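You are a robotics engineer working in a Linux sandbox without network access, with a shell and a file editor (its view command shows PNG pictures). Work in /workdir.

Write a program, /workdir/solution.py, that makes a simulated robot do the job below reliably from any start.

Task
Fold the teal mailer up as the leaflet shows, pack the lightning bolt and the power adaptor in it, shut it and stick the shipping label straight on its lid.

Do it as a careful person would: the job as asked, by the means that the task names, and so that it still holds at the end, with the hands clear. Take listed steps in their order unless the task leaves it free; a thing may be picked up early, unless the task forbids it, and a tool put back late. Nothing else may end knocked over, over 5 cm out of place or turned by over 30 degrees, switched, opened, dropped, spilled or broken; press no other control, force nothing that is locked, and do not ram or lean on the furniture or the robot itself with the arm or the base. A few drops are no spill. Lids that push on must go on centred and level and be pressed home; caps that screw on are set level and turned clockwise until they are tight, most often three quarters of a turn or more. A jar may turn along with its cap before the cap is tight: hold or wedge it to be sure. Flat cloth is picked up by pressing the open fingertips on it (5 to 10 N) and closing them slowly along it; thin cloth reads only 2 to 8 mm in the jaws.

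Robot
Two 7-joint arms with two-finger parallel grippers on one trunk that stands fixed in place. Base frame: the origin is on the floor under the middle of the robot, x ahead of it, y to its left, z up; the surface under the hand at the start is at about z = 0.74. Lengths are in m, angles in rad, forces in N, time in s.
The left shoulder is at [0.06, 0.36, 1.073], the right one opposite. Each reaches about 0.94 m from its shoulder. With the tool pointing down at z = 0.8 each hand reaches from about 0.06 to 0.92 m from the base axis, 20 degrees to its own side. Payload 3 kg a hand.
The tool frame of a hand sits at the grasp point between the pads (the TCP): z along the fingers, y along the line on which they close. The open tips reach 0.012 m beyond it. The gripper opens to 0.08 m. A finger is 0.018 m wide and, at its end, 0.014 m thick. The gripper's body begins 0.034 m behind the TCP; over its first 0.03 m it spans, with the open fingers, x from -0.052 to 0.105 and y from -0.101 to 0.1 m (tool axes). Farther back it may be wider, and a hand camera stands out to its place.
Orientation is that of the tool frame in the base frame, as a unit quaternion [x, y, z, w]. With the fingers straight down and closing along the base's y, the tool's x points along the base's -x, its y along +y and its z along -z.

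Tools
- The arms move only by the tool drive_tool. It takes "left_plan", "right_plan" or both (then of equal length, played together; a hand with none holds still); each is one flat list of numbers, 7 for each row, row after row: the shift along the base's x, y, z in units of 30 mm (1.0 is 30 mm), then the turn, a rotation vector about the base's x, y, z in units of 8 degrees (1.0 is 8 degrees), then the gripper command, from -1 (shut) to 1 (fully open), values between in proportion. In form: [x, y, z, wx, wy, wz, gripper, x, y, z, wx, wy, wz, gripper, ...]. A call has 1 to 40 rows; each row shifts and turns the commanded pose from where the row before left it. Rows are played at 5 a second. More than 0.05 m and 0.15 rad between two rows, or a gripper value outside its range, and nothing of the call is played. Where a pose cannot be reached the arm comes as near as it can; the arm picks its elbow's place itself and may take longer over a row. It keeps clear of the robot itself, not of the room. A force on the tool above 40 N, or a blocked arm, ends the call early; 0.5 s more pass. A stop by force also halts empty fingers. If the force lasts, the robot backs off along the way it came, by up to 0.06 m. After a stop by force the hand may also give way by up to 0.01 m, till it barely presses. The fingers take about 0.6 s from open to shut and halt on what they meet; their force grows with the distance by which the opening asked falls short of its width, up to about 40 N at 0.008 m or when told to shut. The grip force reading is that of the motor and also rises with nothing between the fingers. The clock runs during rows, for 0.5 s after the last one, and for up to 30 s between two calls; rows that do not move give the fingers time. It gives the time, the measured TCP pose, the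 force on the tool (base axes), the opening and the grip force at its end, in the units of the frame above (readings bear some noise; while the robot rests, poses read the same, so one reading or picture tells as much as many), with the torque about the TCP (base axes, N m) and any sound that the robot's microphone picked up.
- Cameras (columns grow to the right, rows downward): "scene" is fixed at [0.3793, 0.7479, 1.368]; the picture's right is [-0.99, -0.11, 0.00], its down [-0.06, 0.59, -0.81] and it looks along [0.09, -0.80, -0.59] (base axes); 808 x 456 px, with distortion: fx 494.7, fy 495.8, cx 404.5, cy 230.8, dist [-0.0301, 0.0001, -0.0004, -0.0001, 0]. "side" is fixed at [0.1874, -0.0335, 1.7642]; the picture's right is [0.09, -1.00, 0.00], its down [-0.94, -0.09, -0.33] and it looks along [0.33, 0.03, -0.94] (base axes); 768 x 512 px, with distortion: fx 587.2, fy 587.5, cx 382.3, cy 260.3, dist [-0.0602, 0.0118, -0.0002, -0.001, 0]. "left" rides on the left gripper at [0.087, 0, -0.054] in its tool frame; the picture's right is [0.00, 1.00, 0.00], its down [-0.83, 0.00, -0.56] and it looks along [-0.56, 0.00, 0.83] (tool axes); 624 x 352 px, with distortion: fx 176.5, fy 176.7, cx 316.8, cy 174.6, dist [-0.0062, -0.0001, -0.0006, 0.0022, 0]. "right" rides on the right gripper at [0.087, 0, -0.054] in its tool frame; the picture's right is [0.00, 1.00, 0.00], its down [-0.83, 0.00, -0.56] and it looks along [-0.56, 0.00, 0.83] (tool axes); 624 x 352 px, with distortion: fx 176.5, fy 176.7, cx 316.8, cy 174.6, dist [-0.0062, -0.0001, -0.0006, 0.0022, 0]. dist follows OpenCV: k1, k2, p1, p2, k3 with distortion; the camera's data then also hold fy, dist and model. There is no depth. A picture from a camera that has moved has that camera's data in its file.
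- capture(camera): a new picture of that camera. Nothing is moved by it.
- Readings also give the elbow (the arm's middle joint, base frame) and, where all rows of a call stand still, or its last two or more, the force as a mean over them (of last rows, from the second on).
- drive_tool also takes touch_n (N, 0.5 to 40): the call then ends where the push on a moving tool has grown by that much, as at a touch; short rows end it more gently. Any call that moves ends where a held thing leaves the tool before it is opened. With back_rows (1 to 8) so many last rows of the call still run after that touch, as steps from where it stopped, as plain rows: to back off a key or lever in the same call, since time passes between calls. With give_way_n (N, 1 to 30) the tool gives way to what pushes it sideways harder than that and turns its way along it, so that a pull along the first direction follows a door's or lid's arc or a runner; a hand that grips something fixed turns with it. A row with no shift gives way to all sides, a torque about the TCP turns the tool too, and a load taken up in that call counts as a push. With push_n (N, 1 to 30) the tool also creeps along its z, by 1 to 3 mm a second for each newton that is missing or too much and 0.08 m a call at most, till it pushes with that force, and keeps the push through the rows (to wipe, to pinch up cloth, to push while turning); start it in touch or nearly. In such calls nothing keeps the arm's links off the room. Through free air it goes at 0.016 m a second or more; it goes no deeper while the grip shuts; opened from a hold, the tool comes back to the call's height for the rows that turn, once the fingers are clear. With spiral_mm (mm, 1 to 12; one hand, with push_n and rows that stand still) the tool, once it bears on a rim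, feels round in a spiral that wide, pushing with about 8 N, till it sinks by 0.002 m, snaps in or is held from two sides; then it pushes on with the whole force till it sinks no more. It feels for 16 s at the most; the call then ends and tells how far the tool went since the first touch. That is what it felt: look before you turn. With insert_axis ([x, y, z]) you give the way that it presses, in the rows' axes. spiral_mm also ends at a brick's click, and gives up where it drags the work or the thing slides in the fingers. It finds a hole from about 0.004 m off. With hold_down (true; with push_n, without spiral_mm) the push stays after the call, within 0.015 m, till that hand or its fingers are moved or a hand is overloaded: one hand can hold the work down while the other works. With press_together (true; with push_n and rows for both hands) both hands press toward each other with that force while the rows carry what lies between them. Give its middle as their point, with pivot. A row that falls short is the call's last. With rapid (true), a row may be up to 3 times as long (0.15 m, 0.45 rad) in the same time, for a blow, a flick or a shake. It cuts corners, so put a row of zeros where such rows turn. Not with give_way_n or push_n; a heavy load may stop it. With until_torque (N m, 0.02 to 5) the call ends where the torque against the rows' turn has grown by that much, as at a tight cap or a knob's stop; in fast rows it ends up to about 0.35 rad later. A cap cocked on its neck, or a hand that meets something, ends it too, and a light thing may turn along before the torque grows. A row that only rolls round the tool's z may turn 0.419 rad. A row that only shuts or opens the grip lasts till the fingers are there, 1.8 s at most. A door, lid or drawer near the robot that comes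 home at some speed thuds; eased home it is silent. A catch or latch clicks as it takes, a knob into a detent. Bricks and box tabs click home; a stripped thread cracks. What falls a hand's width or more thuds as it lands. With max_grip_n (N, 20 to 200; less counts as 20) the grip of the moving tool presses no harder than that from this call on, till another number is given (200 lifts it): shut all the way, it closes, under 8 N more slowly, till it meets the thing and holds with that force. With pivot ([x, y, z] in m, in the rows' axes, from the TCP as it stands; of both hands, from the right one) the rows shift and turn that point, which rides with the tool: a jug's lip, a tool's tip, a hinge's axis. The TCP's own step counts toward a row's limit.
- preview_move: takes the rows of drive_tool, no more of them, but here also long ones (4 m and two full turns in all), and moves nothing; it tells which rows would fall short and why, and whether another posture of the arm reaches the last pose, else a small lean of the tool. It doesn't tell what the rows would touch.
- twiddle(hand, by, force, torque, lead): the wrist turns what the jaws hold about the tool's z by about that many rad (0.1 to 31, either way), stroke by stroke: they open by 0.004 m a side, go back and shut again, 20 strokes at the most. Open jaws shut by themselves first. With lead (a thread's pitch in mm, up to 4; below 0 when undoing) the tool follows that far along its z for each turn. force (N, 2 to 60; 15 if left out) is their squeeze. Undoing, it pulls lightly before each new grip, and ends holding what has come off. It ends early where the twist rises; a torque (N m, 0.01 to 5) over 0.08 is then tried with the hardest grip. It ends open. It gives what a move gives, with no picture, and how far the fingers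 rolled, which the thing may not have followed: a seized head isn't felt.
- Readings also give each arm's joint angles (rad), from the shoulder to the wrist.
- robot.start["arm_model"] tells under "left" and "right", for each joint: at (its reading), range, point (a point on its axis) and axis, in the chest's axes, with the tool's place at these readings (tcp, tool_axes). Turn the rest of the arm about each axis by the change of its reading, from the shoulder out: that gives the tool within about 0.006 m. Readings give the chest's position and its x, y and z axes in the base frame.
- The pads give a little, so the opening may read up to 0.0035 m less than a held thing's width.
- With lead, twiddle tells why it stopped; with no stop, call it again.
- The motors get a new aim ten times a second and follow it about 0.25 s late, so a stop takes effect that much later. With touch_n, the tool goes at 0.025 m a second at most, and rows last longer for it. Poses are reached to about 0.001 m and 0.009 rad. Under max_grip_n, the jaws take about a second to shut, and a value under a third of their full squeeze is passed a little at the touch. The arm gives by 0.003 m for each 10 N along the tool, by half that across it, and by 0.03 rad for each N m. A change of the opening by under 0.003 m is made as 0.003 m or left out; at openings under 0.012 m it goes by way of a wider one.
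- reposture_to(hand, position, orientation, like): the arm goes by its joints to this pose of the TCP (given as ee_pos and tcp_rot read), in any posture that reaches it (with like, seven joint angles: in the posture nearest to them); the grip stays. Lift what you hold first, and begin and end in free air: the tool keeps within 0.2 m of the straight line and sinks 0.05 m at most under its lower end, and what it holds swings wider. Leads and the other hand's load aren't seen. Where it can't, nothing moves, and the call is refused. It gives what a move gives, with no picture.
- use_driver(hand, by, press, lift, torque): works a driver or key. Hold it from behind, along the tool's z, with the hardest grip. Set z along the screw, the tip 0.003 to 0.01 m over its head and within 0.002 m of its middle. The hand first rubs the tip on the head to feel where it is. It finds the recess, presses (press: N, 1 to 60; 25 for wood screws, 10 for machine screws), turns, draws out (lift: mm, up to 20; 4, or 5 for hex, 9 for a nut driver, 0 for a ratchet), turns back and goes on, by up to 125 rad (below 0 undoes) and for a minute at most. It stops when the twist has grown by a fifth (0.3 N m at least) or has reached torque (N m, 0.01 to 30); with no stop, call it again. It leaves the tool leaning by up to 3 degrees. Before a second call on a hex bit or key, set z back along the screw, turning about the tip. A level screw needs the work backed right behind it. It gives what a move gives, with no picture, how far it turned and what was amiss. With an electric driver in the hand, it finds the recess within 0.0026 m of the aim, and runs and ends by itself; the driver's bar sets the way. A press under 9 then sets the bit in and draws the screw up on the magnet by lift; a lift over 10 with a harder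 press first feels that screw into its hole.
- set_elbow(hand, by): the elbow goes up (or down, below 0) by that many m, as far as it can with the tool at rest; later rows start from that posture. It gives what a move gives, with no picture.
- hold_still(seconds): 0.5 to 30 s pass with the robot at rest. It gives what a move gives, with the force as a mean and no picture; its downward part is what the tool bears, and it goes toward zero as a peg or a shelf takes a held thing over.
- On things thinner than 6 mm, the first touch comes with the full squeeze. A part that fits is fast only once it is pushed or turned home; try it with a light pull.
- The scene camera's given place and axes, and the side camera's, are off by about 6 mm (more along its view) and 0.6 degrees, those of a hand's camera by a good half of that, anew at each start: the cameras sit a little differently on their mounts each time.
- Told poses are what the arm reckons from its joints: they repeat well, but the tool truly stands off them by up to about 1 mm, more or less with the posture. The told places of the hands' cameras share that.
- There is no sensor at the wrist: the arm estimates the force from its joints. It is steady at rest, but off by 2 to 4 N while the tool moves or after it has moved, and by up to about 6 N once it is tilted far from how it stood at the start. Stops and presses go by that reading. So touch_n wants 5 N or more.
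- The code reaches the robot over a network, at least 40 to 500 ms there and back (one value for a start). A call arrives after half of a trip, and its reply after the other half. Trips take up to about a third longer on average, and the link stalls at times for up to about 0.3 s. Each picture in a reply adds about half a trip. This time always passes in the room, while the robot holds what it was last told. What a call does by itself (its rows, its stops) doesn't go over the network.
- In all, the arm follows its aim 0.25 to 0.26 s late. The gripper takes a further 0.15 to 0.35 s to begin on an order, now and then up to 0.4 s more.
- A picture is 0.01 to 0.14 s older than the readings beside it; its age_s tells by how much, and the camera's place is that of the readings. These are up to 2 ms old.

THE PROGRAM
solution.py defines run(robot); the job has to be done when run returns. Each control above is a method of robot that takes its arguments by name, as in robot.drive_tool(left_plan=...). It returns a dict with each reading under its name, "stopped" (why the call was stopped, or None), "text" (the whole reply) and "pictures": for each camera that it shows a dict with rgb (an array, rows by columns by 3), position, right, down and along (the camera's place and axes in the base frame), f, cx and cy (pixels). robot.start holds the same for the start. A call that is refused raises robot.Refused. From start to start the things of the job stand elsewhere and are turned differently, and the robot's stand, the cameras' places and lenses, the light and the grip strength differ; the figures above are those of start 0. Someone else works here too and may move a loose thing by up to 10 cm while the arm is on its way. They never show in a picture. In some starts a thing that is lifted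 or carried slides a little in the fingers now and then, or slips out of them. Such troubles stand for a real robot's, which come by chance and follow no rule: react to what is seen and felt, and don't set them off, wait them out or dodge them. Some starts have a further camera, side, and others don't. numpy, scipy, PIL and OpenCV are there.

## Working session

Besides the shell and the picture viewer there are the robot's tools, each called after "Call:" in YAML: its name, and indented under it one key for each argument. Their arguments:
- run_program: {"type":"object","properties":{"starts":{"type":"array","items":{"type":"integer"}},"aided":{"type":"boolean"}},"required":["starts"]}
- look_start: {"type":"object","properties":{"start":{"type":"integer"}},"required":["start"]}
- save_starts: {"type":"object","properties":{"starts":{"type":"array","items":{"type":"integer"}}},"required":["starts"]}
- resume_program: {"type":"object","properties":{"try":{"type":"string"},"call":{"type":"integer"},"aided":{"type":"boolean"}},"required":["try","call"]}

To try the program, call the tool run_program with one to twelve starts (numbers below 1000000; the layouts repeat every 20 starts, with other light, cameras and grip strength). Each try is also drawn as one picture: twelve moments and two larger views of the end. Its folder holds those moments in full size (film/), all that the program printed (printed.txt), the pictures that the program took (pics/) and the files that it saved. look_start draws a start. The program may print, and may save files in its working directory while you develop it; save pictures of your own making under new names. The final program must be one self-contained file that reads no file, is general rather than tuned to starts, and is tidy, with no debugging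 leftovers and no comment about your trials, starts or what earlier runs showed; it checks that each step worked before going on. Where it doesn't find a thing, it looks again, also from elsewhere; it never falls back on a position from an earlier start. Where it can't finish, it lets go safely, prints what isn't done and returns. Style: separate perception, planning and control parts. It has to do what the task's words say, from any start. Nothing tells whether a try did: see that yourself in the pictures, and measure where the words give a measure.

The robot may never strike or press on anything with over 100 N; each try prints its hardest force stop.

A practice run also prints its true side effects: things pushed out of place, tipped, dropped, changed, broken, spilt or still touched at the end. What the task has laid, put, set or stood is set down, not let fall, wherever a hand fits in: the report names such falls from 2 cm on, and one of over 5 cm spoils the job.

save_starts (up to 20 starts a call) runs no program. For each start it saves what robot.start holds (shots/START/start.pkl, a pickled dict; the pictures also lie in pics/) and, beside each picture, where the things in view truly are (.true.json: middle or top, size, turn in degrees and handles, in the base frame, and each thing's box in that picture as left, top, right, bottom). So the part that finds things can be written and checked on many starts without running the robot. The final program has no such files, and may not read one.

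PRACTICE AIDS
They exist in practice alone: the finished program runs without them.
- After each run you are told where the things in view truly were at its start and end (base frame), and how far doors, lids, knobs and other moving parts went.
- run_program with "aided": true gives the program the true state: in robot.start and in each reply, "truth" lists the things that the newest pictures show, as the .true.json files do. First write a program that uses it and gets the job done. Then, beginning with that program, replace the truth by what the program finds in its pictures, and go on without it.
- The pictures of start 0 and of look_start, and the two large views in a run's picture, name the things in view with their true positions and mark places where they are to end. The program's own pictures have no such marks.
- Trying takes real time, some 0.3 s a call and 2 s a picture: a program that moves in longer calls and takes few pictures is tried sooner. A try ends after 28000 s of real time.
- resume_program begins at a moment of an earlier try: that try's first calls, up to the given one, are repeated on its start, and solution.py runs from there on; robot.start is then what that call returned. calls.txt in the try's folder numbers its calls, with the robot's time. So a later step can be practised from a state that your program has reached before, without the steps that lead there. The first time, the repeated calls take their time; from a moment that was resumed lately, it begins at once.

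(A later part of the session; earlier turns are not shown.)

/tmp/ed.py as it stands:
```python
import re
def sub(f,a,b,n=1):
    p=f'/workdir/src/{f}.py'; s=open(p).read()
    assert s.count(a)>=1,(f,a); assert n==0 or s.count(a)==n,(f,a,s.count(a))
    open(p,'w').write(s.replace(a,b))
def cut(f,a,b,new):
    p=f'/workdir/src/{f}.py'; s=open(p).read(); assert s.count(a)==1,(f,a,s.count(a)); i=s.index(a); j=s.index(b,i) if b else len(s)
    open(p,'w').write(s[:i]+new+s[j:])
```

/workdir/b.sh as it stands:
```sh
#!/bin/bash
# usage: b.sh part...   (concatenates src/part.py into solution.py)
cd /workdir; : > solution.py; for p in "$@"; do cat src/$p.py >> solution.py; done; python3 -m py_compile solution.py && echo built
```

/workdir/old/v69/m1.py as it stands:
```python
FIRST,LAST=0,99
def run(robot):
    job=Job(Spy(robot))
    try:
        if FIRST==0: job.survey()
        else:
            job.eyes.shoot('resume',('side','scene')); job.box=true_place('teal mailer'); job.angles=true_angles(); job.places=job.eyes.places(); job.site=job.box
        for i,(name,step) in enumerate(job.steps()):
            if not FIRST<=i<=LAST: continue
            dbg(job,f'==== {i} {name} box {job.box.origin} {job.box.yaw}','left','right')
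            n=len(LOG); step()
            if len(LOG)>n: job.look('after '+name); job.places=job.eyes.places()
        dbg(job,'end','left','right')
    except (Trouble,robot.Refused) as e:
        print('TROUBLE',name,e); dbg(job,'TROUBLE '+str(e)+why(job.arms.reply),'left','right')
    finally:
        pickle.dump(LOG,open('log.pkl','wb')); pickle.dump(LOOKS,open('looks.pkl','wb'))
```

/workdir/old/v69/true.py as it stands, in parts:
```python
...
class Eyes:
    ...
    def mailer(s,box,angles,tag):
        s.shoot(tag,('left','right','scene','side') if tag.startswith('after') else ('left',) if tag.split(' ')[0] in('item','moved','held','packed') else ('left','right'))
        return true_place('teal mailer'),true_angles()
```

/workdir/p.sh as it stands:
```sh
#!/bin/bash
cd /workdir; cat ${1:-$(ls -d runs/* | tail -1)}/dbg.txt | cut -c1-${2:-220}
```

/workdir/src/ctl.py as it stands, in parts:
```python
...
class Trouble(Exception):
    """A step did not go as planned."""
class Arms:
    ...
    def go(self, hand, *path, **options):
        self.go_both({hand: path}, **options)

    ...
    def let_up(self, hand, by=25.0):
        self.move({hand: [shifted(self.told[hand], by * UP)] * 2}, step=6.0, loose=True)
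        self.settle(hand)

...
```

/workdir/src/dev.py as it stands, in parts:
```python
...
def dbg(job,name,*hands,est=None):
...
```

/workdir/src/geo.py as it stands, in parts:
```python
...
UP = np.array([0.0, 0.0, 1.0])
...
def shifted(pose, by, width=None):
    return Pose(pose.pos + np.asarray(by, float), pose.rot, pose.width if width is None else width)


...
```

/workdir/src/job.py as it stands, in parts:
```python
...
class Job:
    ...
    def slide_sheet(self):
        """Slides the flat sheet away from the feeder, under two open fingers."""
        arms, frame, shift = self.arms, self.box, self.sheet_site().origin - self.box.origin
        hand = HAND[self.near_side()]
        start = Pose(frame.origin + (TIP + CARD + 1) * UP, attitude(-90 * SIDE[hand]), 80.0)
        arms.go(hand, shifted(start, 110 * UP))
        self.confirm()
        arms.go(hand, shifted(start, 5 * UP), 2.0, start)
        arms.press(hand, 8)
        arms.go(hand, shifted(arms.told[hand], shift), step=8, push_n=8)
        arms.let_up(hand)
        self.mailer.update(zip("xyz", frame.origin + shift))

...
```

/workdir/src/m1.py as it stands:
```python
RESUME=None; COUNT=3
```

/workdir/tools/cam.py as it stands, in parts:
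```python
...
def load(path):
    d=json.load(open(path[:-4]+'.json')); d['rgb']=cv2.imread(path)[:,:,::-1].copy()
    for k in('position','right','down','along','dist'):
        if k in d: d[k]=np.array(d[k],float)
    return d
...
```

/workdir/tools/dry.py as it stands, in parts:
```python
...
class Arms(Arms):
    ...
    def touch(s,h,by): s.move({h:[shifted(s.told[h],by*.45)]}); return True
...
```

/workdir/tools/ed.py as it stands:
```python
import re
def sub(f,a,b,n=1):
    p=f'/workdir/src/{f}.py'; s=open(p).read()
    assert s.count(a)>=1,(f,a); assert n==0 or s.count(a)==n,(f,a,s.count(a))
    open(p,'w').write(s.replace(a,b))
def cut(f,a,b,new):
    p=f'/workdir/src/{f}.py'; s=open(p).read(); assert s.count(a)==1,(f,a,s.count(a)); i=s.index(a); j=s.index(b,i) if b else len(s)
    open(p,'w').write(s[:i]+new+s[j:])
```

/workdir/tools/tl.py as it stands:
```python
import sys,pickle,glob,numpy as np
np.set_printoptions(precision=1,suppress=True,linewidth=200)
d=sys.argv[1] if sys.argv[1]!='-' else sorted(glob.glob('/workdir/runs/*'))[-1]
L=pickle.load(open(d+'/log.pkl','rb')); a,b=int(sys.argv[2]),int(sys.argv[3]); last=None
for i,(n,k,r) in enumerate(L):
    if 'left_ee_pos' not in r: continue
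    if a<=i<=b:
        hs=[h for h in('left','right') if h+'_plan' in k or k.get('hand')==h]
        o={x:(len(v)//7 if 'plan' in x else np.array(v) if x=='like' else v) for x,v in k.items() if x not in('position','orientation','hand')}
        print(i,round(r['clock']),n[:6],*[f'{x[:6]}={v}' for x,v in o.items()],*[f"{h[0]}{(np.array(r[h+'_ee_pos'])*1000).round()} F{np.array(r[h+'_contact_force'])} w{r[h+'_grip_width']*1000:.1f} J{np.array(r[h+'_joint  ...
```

```bash
cd /workdir; ./p.sh
```

```text
0 #1 ==== finding the things 0:
2 #5 find teal mailer 0: sup 0.74 at(484,-150,17) err(-2.8,-0.9,0.2) EST  TRUE 
19 #15 calibrated {'right': array([-1. ,  0.3,  3.9,  0. , -0.1, -0.2]), 'left': array([ 3.7,  3.4,  2. ,  0.2, -0.1,  0.1])}: sup 0.96 at(486,-150,17) err(-1.0,-1.2,-0.0) EST  TRUE 
19 #15 find lightning bolt 0: sup 0.76 at(502,275,-72) err(-0.7,-0.7,0.5)
19 #15 find power adaptor 0: sup 0.88 at(320,273,-129) err(0.4,-2.6,0.4)
19 #15 find shipping label 0: sup 1.00 at(508,-396,-90) err(-0.5,-1.0,-0.4)
19 #15 edge 256.0 sites [array([471.,  10.]), array([475.,  10.]), array([475.,  80.]), array([475.,  10.])]:
19 #15 ==== making room 0:
28 #19 find lightning bolt 0: sup 0.78 at(502,275,-71) err(-0.6,-0.5,0.7)
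28 #19 lightning bolt to [660. 320. 740.] -90.0:
38 #24 hover 110: sup 0.86 at(503,274,-71) err(-0.2,-1.8,0.5)
41 #27 hover 40: sup 0.62 at(503,275,-71) err(0.0,-0.9,0.6)
47 #29 gripped: l[139.9 403.6  17.2] w40.3 F[-0.7  0.2 -1. ] J[-1.3  1.3  1.2  2.4 -1.7  1.   0.3] box[1. 1. 1.] 17/0 
53 #33 low: l[303.5 400.4  17.3] w40.3 F[-0.4  1.4 -0.2] J[-1.1  1.4  1.2  1.9 -1.5  1.1 -0.3] box[1. 1. 1.] 17/0 
60 #39 find power adaptor 0: sup 0.88 at(320,273,-129) err(0.3,-2.9,0.3)
60 #39 power adaptor to [680. 220. 740.] 0.0:
70 #44 hover 110: sup 0.93 at(318,274,-129) err(-2.2,-1.6,0.5)
75 #47 hover 40: sup 0.78 at(318,274,-129) err(-2.2,-1.9,0.1)
80 #49 gripped: l[-36.  456.   22.3] w37.7 F[ 0.2  1.5 -1.8] J[-0.2  0.3  0.2  3.  -0.6 -0.1 -1.6] box[1. 1. 1.] 17/0 
90 #53 low: l[291.8 298.2  23. ] w37.7 F[-0.5 -0.  -2. ] J[ 0.1  0.7  0.1  1.9 -0.3  0.4  0.4] box[1. 1. 1.] 17/0 
101 #60 look: sup 0.99 at(485,-150,17) err(-1.5,-1.4,-0.0) EST  TRUE 
101 #60 ==== sliding the sheet clear 0:
105 #64 confirm: sup 0.89 at(486,-150,17) err(-1.3,-1.0,0.0) EST  TRUE 
112 #67 TROUBLE stopped in row 2 (right hand): the force on the tool passed its limit at 40 N (the readings are from after the stop): l[ 54.9 177.3 330.2] w0.0 F[-0.3  0.3 -1.9] J[-1.   1.2  1.8  2.2 -1.   1.1 -0.3] r[ 1
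118 #73 look: sup 0.99 at(486,-150,17) err(-1.3,-1.5,-0.0) EST  TRUE 
118 #73 ==== sliding the sheet clear 1:
123 #77 confirm: sup 0.91 at(486,-149,17) err(-1.1,-1.1,-0.0) EST  TRUE 
130 #80 TROUBLE stopped in row 4 (right hand): the force on the tool passed its limit at 40 N (the readings are from after the stop): l[ 53.2 176.3 330.1] w0.0 F[-0.2 -0.3 -0.1] J[-1.   1.2  1.8  2.2 -1.   1.1 -0.3] r[ 4
136 #86 look: sup 1.00 at(486,-143,17) err(-0.9,-1.3,-0.0) EST  TRUE 
136 #86 ==== sliding the sheet clear 2:
141 #90 confirm: sup 0.89 at(486,-143,17) err(-0.7,-0.9,0.0) EST  TRUE 
150 #93 TROUBLE stopped in row 4 (right hand): the force on the tool passed its limit at 40 N (the readings are from after the stop): l[ 51.6 171.2 330. ] w0.0 F[ 0.8 -1.3 -1.2] J[-1.   1.2  1.8  2.2 -1.   1.1 -0.3] r[ 4
156 #99 look: sup 1.00 at(486,-139,17) err(-1.9,-1.6,0.1) EST  TRUE 
156 #99 ==== sliding the sheet clear 3:
161 #103 confirm: sup 0.90 at(486,-138,17) err(-2.0,-1.0,0.1) EST  TRUE 
169 #106 TROUBLE stopped in row 3 (right hand): the force on the tool passed its limit at 40 N (the readings are from after the stop): l[ 52.9 172.3 330. ] w0.0 F[-1.  -0.2 -0.9] J[-1.   1.2  1.8  2.2 -1.   1.1 -0.3] r[ 
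176 #112 look: sup 1.00 at(487,-136,17) err(-1.4,-1.6,0.1) EST  TRUE 
176 #112 ==== sliding the sheet clear 4:
181 #116 confirm: sup 0.91 at(487,-135,17) err(-1.3,-0.9,0.1) EST  TRUE 
188 #119 TROUBLE stopped in row 2 (right hand): the force on the tool passed its limit at 40 N (the readings are from after the stop): l[ 52.7 173.9 329.8] w0.0 F[-0.4  0.7 -1.1] J[-1.   1.2  1.8  2.2 -1.   1.1 -0.3] r[ 
195 #125 look: sup 0.99 at(486,-136,17) err(-1.6,-1.6,0.0) EST  TRUE 
195 #125 NOT DONE sliding the sheet clear:
195 #125 end: l[ 55.2 177.7 329.7] w0.0 F[-1.4 -1.4 -0.7] J[-1.   1.2  1.8  2.2 -1.   1.1 -0.3] r[ -53.9 -176.3  330.2] w0.0 F[ 1.1 -1.3  0.7] J[-1.6  1.5  2.   2.4 -0.9  1.5 -0.8] box[2. 1. 1.] 17/0 
```

```bash
cd /workdir; cat > tools/res.py <<'E'
import sys,pickle,glob
d=glob.glob('/workdir/runs/'+sys.argv[1]+'*')[0]; S=[pickle.loads(s) for s in pickle.load(open(d+'/fits.pkl','rb'))[1]]
s=[s for s in S if sys.argv[2] in s[1]][0]; open('/workdir/src/m1.py','w').write(f'RESUME={s!r}; COUNT={sys.argv[3] if len(sys.argv)>3 else 99}\n'); print(d.split('/')[-1],'call',s[0],s[1])
E
python3 tools/tl.py - 64 67; cat > /tmp/e.py <<'E'
exec(open('/workdir/tools/ed.py').read())
cut('job','''        arms.go(hand, shifted(start, 5 * UP), 2.0, start)''','''        self.mailer.update(zip("xyz"''','''        arms.go(hand, shifted(start, 5 * UP))
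        if not arms.touch(hand, -11 * UP):
            raise Trouble("the sheet is not under the hand")
        dbg(self, 'touched', hand)
        arms.go(hand, shifted(arms.told[hand], 0.4 * UP), shifted(arms.told[hand], 0.4 * UP))
        dbg(self, 'eased', hand)
        arms.go(hand, shifted(arms.told[hand], shift), step=4)
        dbg(self, 'slid', hand)
        arms.let_up(hand)
''')
E
python3 /tmp/e.py; python3 tools/res.py 070 'sliding the sheet clear 0' 1;  ./b.sh geo card see plan ctl job dev m1
```

```text
64 110 drive_ right_=6 r[ 486. -150.  756.] F[ 1.7 -0.7  0.8] w80.0 J[-0.9  1.3  1.2  2.3 -1.6  1.1 -0.2] 
65 111 drive_ right_=6 push_n=8 r[ 486. -150.  755.] F[-1.  -2.3  8.9] w80.0 J[-0.9  1.3  1.2  2.3 -1.6  1.1 -0.2] 
66 112 drive_ right_=8 push_n=8 r[ 486. -147.  755.] F[ 0.5 -2.1  1.6] w80.0 J[-0.9  1.3  1.2  2.3 -1.6  1.1 -0.2] stopped in row 2 (right hand): the force on the tool passed its limit at 40 N (the reading
67 114 drive_ right_=4 r[ 487. -148.  757.] F[ 0.6 -0.6 -0.3] w80.0 J[-0.9  1.3  1.2  2.3 -1.6  1.1 -0.2] 
070_start2 call 59 ==== sliding the sheet clear 0
built
```

Call:
resume_program:
  try: "070_start2"
  call: 59
  aided: true

```text
start 2: the program ran to its end; ended at 203 s after 65 calls; force stops 0; side effects: none; picture: runs/071_start2/film.png
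truly, at the start (base frame, m): teal mailer middle [0.487, -0.149, 0.741], turned 17.0 degrees; lightning bolt middle [0.503, 0.276, 0.748], turned 108.0 degrees; teal mailer inside top [0.486, -0.145, 0.743], turned 17.0 degrees; power adaptor middle [0.32, 0.276, 0.751], turned -129.0 degrees; shipping label middle [0.508, -0.395, 0.815], turned -90.0 degrees; teal mailer left front ear middle [0.402, -0.266, 0.741], turned to -0.0 degrees (shut 90.0, open 0.0); teal mailer front wall middle [0.513, -0.233, 0.741], turned to 0.0 degrees (shut 90.0, open 0.0); label feeder middle [0.546, -0.395, 0.777], turned -90.0 degrees; teal mailer left outer wall middle [0.367, -0.186, 0.741], turned to -0.0 degrees (shut 90.0, open 0.0); teal mailer left wall top middle [0.334, -0.196, 0.741], turned to 0.0 degrees (shut 90.0, open 0.0); teal mailer left inner wall middle [0.301, -0.206, 0.741], turned to 0.0 degrees (shut 90.0, open 0.0); teal mailer right front ear middle [0.622, -0.198, 0.741], turned to -0.0 degrees (shut 90.0, open 0.0); teal mailer left back ear middle [0.352, -0.1, 0.741], turned to 0.0 degrees (shut 90.0, open 0.0); teal mailer back wall middle [0.461, -0.065, 0.741], turned to -0.0 degrees (shut 90.0, open 0.0); teal mailer right outer wall middle [0.607, -0.113, 0.741], turned to -0.0 degrees (shut 90.0, open 0.0); teal mailer right lid wing middle [0.537, 0.049, 0.741], turned to 0.0 degrees (shut 90.0, open 0.0)
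truly, at the end (base frame, m): teal mailer middle [0.487, -0.145, 0.741], turned 17.0 degrees; lightning bolt middle [0.659, 0.32, 0.748], turned 90.0 degrees; teal mailer inside top [0.486, -0.141, 0.743], turned 17.0 degrees; power adaptor middle [0.677, 0.22, 0.751], turned 0.0 degrees; shipping label middle [0.508, -0.395, 0.815], turned -90.0 degrees; label feeder middle [0.546, -0.395, 0.777], turned -90.0 degrees; teal mailer front wall middle [0.513, -0.229, 0.742], turned to 0.0 degrees (shut 90.0, open 0.0); teal mailer tuck flap middle [0.41, 0.101, 0.741], turned to -0.0 degrees (shut 90.0, open 0.0); teal mailer right lid wing middle [0.535, 0.053, 0.741], turned to 0.0 degrees (shut 90.0, open 0.0); teal mailer left front ear middle [0.403, -0.262, 0.742], turned to -0.0 degrees (shut 90.0, open 0.0); teal mailer lid middle [0.435, 0.022, 0.741], turned to -0.0 degrees (shut 90.0, open 0.0); teal mailer left outer wall middle [0.368, -0.182, 0.742], turned to 0.0 degrees (shut 90.0, open 0.0); teal mailer back wall middle [0.461, -0.061, 0.741], turned to 0.0 degrees (shut 90.0, open 0.0); teal mailer right back ear middle [0.571, -0.028, 0.742], turned to 0.0 degrees (shut 90.0, open 0.0); teal mailer left wall top middle [0.335, -0.193, 0.742], turned to -0.0 degrees (shut 90.0, open 0.0); teal mailer right front ear middle [0.623, -0.193, 0.742], turned to 0.0 degrees (shut 90.0, open 0.0)
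truly, parts that move: teal mailer left front ear turns from 90 (shut) to 0 (open) degrees: -0 at the start, -0 to -0 on the way, -0 at the end; teal mailer front wall turns from 90 (shut) to 0 (open) degrees: 0 at the start, 0 to 0 on the way, 0 at the end; teal mailer left outer wall turns from 90 (shut) to 0 (open) degrees: -0 at the start, -0 to -0 on the way, 0 at the end; teal mailer left wall top turns from 90 (shut) to 0 (open) degrees: 0 at the start, 0 to 0 on the way, -0 at the end; teal mailer left inner wall turns from 90 (shut) to 0 (open) degrees: 0 at the start, 0 to 0 on the way, 0 at the end; teal mailer right front ear turns from 90 (shut) to 0 (open) degrees: -0 at the start, -0 to -0 on the way, 0 at the end; teal mailer left back ear turns from 90 (shut) to 0 (open) degrees: 0 at the start, 0 to 0 on the way, 0 at the end; teal mailer back wall turns from 90 (shut) to 0 (open) degrees: -0 at the start, -0 to -0 on the way, 0 at the end
NOT DONE sliding the sheet clear
```

```bash
cd /workdir; ./p.sh
```

```text
103 #1 ==== sliding the sheet clear 0:
105 #5 confirm: sup 0.90 at(486,-150,17) err(-1.1,-0.9,0.0) EST  TRUE 
111 #7 touched: r[-0.  -0.2 15.5] w80.0 F[ 0.3 -1.4  1.4] J[-0.9  1.3  1.2  2.3 -1.6  1.1 -0.2] box[2. 1. 2.] 17/0 
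112 #8 eased: r[-0.  -0.2 15.5] w80.0 F[ 0.3 -1.4  1.4] J[-0.9  1.3  1.2  2.3 -1.6  1.1 -0.2] box[2. 1. 2.] 17/0 
116 #9 slid: r[17.4 57.9 15.8] w80.0 F[ 2.4 -3.1  0.3] J[-0.7  1.3  1.2  2.2 -1.6  1.1 -0.1] box[2. 3. 1.] 17/0 
121 #14 look: sup 0.99 at(486,-149,17) err(-0.9,-1.6,0.3) EST  TRUE 
121 #14 ==== sliding the sheet clear 1:
125 #18 confirm: sup 0.92 at(486,-148,17) err(-1.0,-1.4,0.3) EST  TRUE 
131 #20 touched: r[ 0.5 -0.5 15.5] w79.8 F[ 0.9 -1.6  1.9] J[-0.9  1.3  1.2  2.3 -1.6  1.1 -0.2] box[1. 1. 1.] 17/0 
132 #21 eased: r[ 0.5 -0.4 15.5] w79.8 F[ 0.8 -1.7  1.6] J[-0.9  1.3  1.2  2.3 -1.6  1.1 -0.2] box[1. 1. 1.] 17/0 
136 #22 slid: r[17.9 56.9 15.5] w80.0 F[ 1.8 -2.3 -0.2] J[-0.7  1.3  1.2  2.2 -1.6  1.1 -0.1] box[1. 1. 1.] 17/0 
141 #27 look: sup 1.00 at(486,-148,17) err(-1.0,-1.4,0.3) EST  TRUE 
141 #27 ==== sliding the sheet clear 2:
145 #31 confirm: sup 0.90 at(486,-148,17) err(-0.8,-1.3,0.3) EST  TRUE 
151 #33 touched: r[ 0.5 -0.2 15.3] w80.0 F[ 2.1 -0.7 -1.6] J[-0.9  1.3  1.2  2.3 -1.6  1.1 -0.2] box[1. 1. 1.] 17/0 
152 #34 eased: r[ 0.6 -0.1 15.3] w80.0 F[ 2.  -0.9 -1.6] J[-0.9  1.3  1.2  2.3 -1.6  1.1 -0.2] box[1. 1. 1.] 17/0 
156 #35 slid: r[17.9 57.3 15.6] w80.0 F[ 1.9 -3.5 -1.5] J[-0.7  1.3  1.2  2.2 -1.6  1.2 -0.1] box[2. 2. 1.] 17/0 
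161 #40 look: sup 1.00 at(486,-147,17) err(-1.1,-1.3,0.4) EST  TRUE 
161 #40 ==== sliding the sheet clear 3:
165 #44 confirm: sup 0.91 at(486,-147,17) err(-1.1,-1.2,0.4) EST  TRUE 
171 #46 touched: r[ 0.3 -0.3 15.4] w79.5 F[-0.2 -2.3  1.4] J[-0.9  1.3  1.2  2.3 -1.6  1.1 -0.2] box[1. 1. 1.] 17/0 
173 #47 eased: r[ 0.3 -0.3 15.5] w79.5 F[-0.3 -1.9  1.3] J[-0.9  1.3  1.2  2.3 -1.6  1.1 -0.2] box[1. 1. 1.] 17/0 
176 #48 slid: r[ 4.6 51.  15.8] w79.5 F[-0.5 -0.6 -0.6] J[-0.8  1.3  1.2  2.3 -1.6  1.1 -0.1] box[1. 1. 1.] 17/0 
181 #53 look: sup 1.00 at(486,-147,17) err(-1.2,-0.6,0.3) EST  TRUE 
181 #53 ==== sliding the sheet clear 4:
185 #57 confirm: sup 0.89 at(486,-146,17) err(-1.3,-0.4,0.3) EST  TRUE 
191 #59 touched: r[-0.1 -0.4 15.2] w80.0 F[ 0.4 -2.3  1.4] J[-0.9  1.3  1.2  2.3 -1.6  1.1 -0.2] box[1. 0. 1.] 17/0 
192 #60 eased: r[-0.1 -0.4 15.2] w80.0 F[ 0.3 -2.   1.3] J[-0.9  1.3  1.2  2.3 -1.6  1.1 -0.2] box[1. 0. 1.] 17/0 
196 #61 slid: r[ 4.4 50.1 15.4] w80.0 F[ 0.6 -1.7  2.3] J[-0.8  1.3  1.2  2.3 -1.6  1.1 -0.1] box[2. 1. 1.] 17/0 
200 #66 look: sup 0.99 at(486,-146,17) err(-1.2,-1.2,0.4) EST  TRUE 
200 #66 NOT DONE sliding the sheet clear:
200 #66 end: l[ 60.9 227.2 330.3] w0.0 F[ 0.5  1.8 -0.9] J[-1.1  1.2  1.9  2.3 -1.   1.2 -0.3] r[ -50.2 -126.2  331. ] w0.0 F[ 2.7 -0.6  0.2] J[-1.6  1.5  2.   2.4 -1.   1.4 -0.7] box[2. 1. 1.] 17/0 
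```

```bash
cd /workdir; cat > /tmp/e.py <<'E'
exec(open('/workdir/tools/ed.py').read())
sub('job','arms.go(hand, shifted(arms.told[hand], 0.4 * UP), shifted(arms.told[hand], 0.4 * UP))','arms.go(hand, shifted(arms.told[hand], -1.5 * UP), step=0.5)')
sub('job','arms.go(hand, shifted(arms.told[hand], shift), step=4)','arms.go(hand, shifted(arms.told[hand], shift), step=1.5)')
E
python3 /tmp/e.py; python3 tools/res.py 070 'sliding the sheet clear 0' 2;  ./b.sh geo card see plan ctl job dev m1
```

```text
070_start2 call 59 ==== sliding the sheet clear 0
built
```

Call:
resume_program:
  try: "070_start2"
  call: 59
  aided: true

```text
start 2: the program ran to its end; ended at 189 s after 47 calls; force stops 0; side effects: none; picture: runs/072_start2/film.png
truly, at the start (base frame, m): teal mailer middle [0.487, -0.149, 0.741], turned 17.0 degrees; lightning bolt middle [0.503, 0.276, 0.748], turned 108.0 degrees; teal mailer inside top [0.486, -0.145, 0.743], turned 17.0 degrees; power adaptor middle [0.32, 0.276, 0.751], turned -129.0 degrees; shipping label middle [0.508, -0.395, 0.815], turned -90.0 degrees; teal mailer left front ear middle [0.402, -0.266, 0.741], turned to -0.0 degrees (shut 90.0, open 0.0); teal mailer front wall middle [0.513, -0.233, 0.741], turned to 0.0 degrees (shut 90.0, open 0.0); label feeder middle [0.546, -0.395, 0.777], turned -90.0 degrees; teal mailer left outer wall middle [0.367, -0.186, 0.741], turned to -0.0 degrees (shut 90.0, open 0.0); teal mailer left wall top middle [0.334, -0.196, 0.741], turned to 0.0 degrees (shut 90.0, open 0.0); teal mailer left inner wall middle [0.301, -0.206, 0.741], turned to 0.0 degrees (shut 90.0, open 0.0); teal mailer right front ear middle [0.622, -0.198, 0.741], turned to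 -0.0 degrees (shut 90.0, open 0.0); teal mailer left back ear middle [0.352, -0.1, 0.741], turned to 0.0 degrees (shut 90.0, open 0.0); teal mailer back wall middle [0.461, -0.065, 0.741], turned to -0.0 degrees (shut 90.0, open 0.0); teal mailer right outer wall middle [0.607, -0.113, 0.741], turned to -0.0 degrees (shut 90.0, open 0.0); teal mailer right lid wing middle [0.537, 0.049, 0.741], turned to 0.0 degrees (shut 90.0, open 0.0)
truly, at the end (base frame, m): teal mailer middle [0.491, -0.108, 0.742], turned 18.0 degrees; lightning bolt middle [0.659, 0.32, 0.748], turned 90.0 degrees; teal mailer inside top [0.49, -0.104, 0.743], turned 18.0 degrees; power adaptor middle [0.677, 0.22, 0.751], turned 0.0 degrees; shipping label middle [0.508, -0.395, 0.815], turned -90.0 degrees; label feeder middle [0.546, -0.395, 0.777], turned -90.0 degrees; teal mailer front wall middle [0.513, -0.175, 0.769], turned to 62.1 degrees (shut 90.0, open 0.0); teal mailer left front ear middle [0.404, -0.211, 0.768], turned to 0.0 degrees (shut 90.0, open 0.0); teal mailer right lid wing middle [0.536, 0.091, 0.742], turned to 0.0 degrees (shut 90.0, open 0.0); teal mailer lid middle [0.436, 0.058, 0.742], turned to -0.0 degrees (shut 90.0, open 0.0); teal mailer tuck flap middle [0.411, 0.137, 0.742], turned to 0.0 degrees (shut 90.0, open 0.0); teal mailer back wall middle [0.463, -0.024, 0.742], turned to 0.0 degrees (shut 90.0, open 0.0); teal mailer right back ear middle [0.573, 0.011, 0.742], turned to 0.0 degrees (shut 90.0, open 0.0); teal mailer right front ear middle [0.622, -0.139, 0.768], turned to 0.0 degrees (shut 90.0, open 0.0); teal mailer left lid wing middle [0.336, 0.025, 0.742], turned to 0.0 degrees (shut 90.0, open 0.0); teal mailer left outer wall middle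 [0.372, -0.147, 0.742], turned to 0.0 degrees (shut 90.0, open 0.0)
truly, parts that move: teal mailer left front ear turns from 90 (shut) to 0 (open) degrees: -0 at the start, -0 to -0 on the way, 0 at the end; teal mailer front wall turns from 90 (shut) to 0 (open) degrees: 0 at the start, 0 to 110.9 on the way, 62.1 at the end; teal mailer left outer wall turns from 90 (shut) to 0 (open) degrees: -0 at the start, -0 to -0 on the way, 0 at the end; teal mailer left wall top turns from 90 (shut) to 0 (open) degrees: 0 at the start, 0 to 0 on the way, -0 at the end; teal mailer left inner wall turns from 90 (shut) to 0 (open) degrees: 0 at the start, 0 to 0 on the way, 0 at the end; teal mailer right front ear turns from 90 (shut) to 0 (open) degrees: -0 at the start, -0 to -0 on the way, 0 at the end; teal mailer left back ear turns from 90 (shut) to 0 (open) degrees: 0 at the start, 0 to 0 on the way, 0 at the end; teal mailer back wall turns from 90 (shut) to 0 (open) degrees: -0 at the start, -0 to -0 on the way, 0 at the end
```

```bash
cd /workdir; ./p.sh | sed 's/ J\[[^]]*\]//g'
```

```text
103 #1 ==== sliding the sheet clear 0:
105 #5 confirm: sup 0.90 at(486,-150,17) err(-1.2,-0.8,-0.0) EST  TRUE 
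111 #7 touched: r[ 0.1 -0.2 15.4] w80.0 F[ 0.3 -1.4  1.4] box[2. 1. 2.] 17/0 
112 #8 eased: r[ 0.1 -0.2 15.2] w80.0 F[-0.1 -1.6  3.5] box[2. 1. 1.] 17/0 
121 #9 slid: r[17.6 57.6 15.2] w80.0 F[ 2.4 -3.1  4. ] box[12. 27.  1.] 18/0 
126 #14 look: sup 0.99 at(488,-122,18) err(-1.0,-1.5,0.0) EST  TRUE 
126 #14 ==== sliding the sheet clear 1:
130 #18 confirm: sup 0.89 at(488,-122,18) err(-1.0,-0.9,0.0) EST  TRUE 
136 #20 touched: r[-0.1 -0.6 15.2] w79.8 F[ 2.7 -2.6  0.1] box[1. 1. 1.] 18/0 
138 #21 eased: r[-0.1 -0.6 15.1] w79.8 F[ 2.6 -2.8  2.2] box[1. 1. 1.] 18/0 
143 #22 slid: r[ 9.1 27.6 15.1] w79.8 F[-1.7 -3.1  7. ] box[ 7. 15.  1.] 18/0 
148 #27 look: sup 0.99 at(489,-107,18) err(-1.0,-1.4,0.2) EST  TRUE 
148 #27 ==== raising the front wall 0:
154 #32 confirm: sup 0.92 at(490,-108,18) err(-0.4,-2.2,0.2) EST  TRUE 
166 #37 in: r[  28.3 -129.1   12.4] w0.0 F[  1.9 -10.3   0.8] l[-0.3 18.7 17.5] w40.0 F[-0.1  9.5 21.1] box[ 2. -1.  1.] 18/0 
167 #38 in: r[  28.3 -129.1   12.4] w0.0 F[  2.4 -13.    1.1] l[-0.3 18.7 17.5] w40.0 F[-0.1  9.8 21.3] box[ 2. -1.  1.] 18/0 
171 #39 top: r[  28.2 -107.6   61. ] w0.0 F[ -2.5 -12.1   5.1] l[-0.2 18.7 17.5] w40.0 F[ 0.1  9.1 20.8] box[ 2. -1.  1.] 18/0 f=49
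181 #42 over: r[ 28.  -51.8  62. ] w0.0 F[ 2.6 -4.9  1.8] l[-0.2 18.4 17.5] w40.0 F[ 0.2  8.2 21. ] box[ 2. -1.  1.] 18/0 f=111
187 #48 look: sup 0.77 at(489,-109,18) err(-1.6,-1.3,0.2) EST f=62 TRUE f=62
187 #48 end: l[ 57.1 177.8 330.1] w0.0 F[-1.1 -1.3 -1.7] r[ -58.  -174.6  330.9] w0.0 F[ 1.6 -2.7  0. ] box[2. 1. 2.] 18/0 f=62
```

```bash
cd /workdir; cat > /tmp/e.py <<'E'
exec(open('/workdir/tools/ed.py').read())
sub('job',"        dbg(self, 'touched', hand)\n",'')
sub('job',"        dbg(self, 'eased', hand)\n",'')
sub('job','''        arms.go(hand, shifted(arms.told[hand], -1.5 * UP), step=0.5)
        arms.go(hand, shifted(arms.told[hand], shift), step=1.5)
''','''        pressing = shifted(arms.told[hand], -1.5 * UP)
        arms.go(hand, 0.5, pressing, 1.5, shifted(pressing, 1.4 * shift))
''')
sub('job','"""Slides the flat sheet away from the feeder, under two open fingers."""','"""Slides the flat sheet away from the feeder, under two open fingers. It lags behind them."""')
E
python3 /tmp/e.py; echo 'RESUME=None; COUNT=99' > src/m1.py; ./b.sh geo card see plan ctl job dev m1
```

```text
built
```

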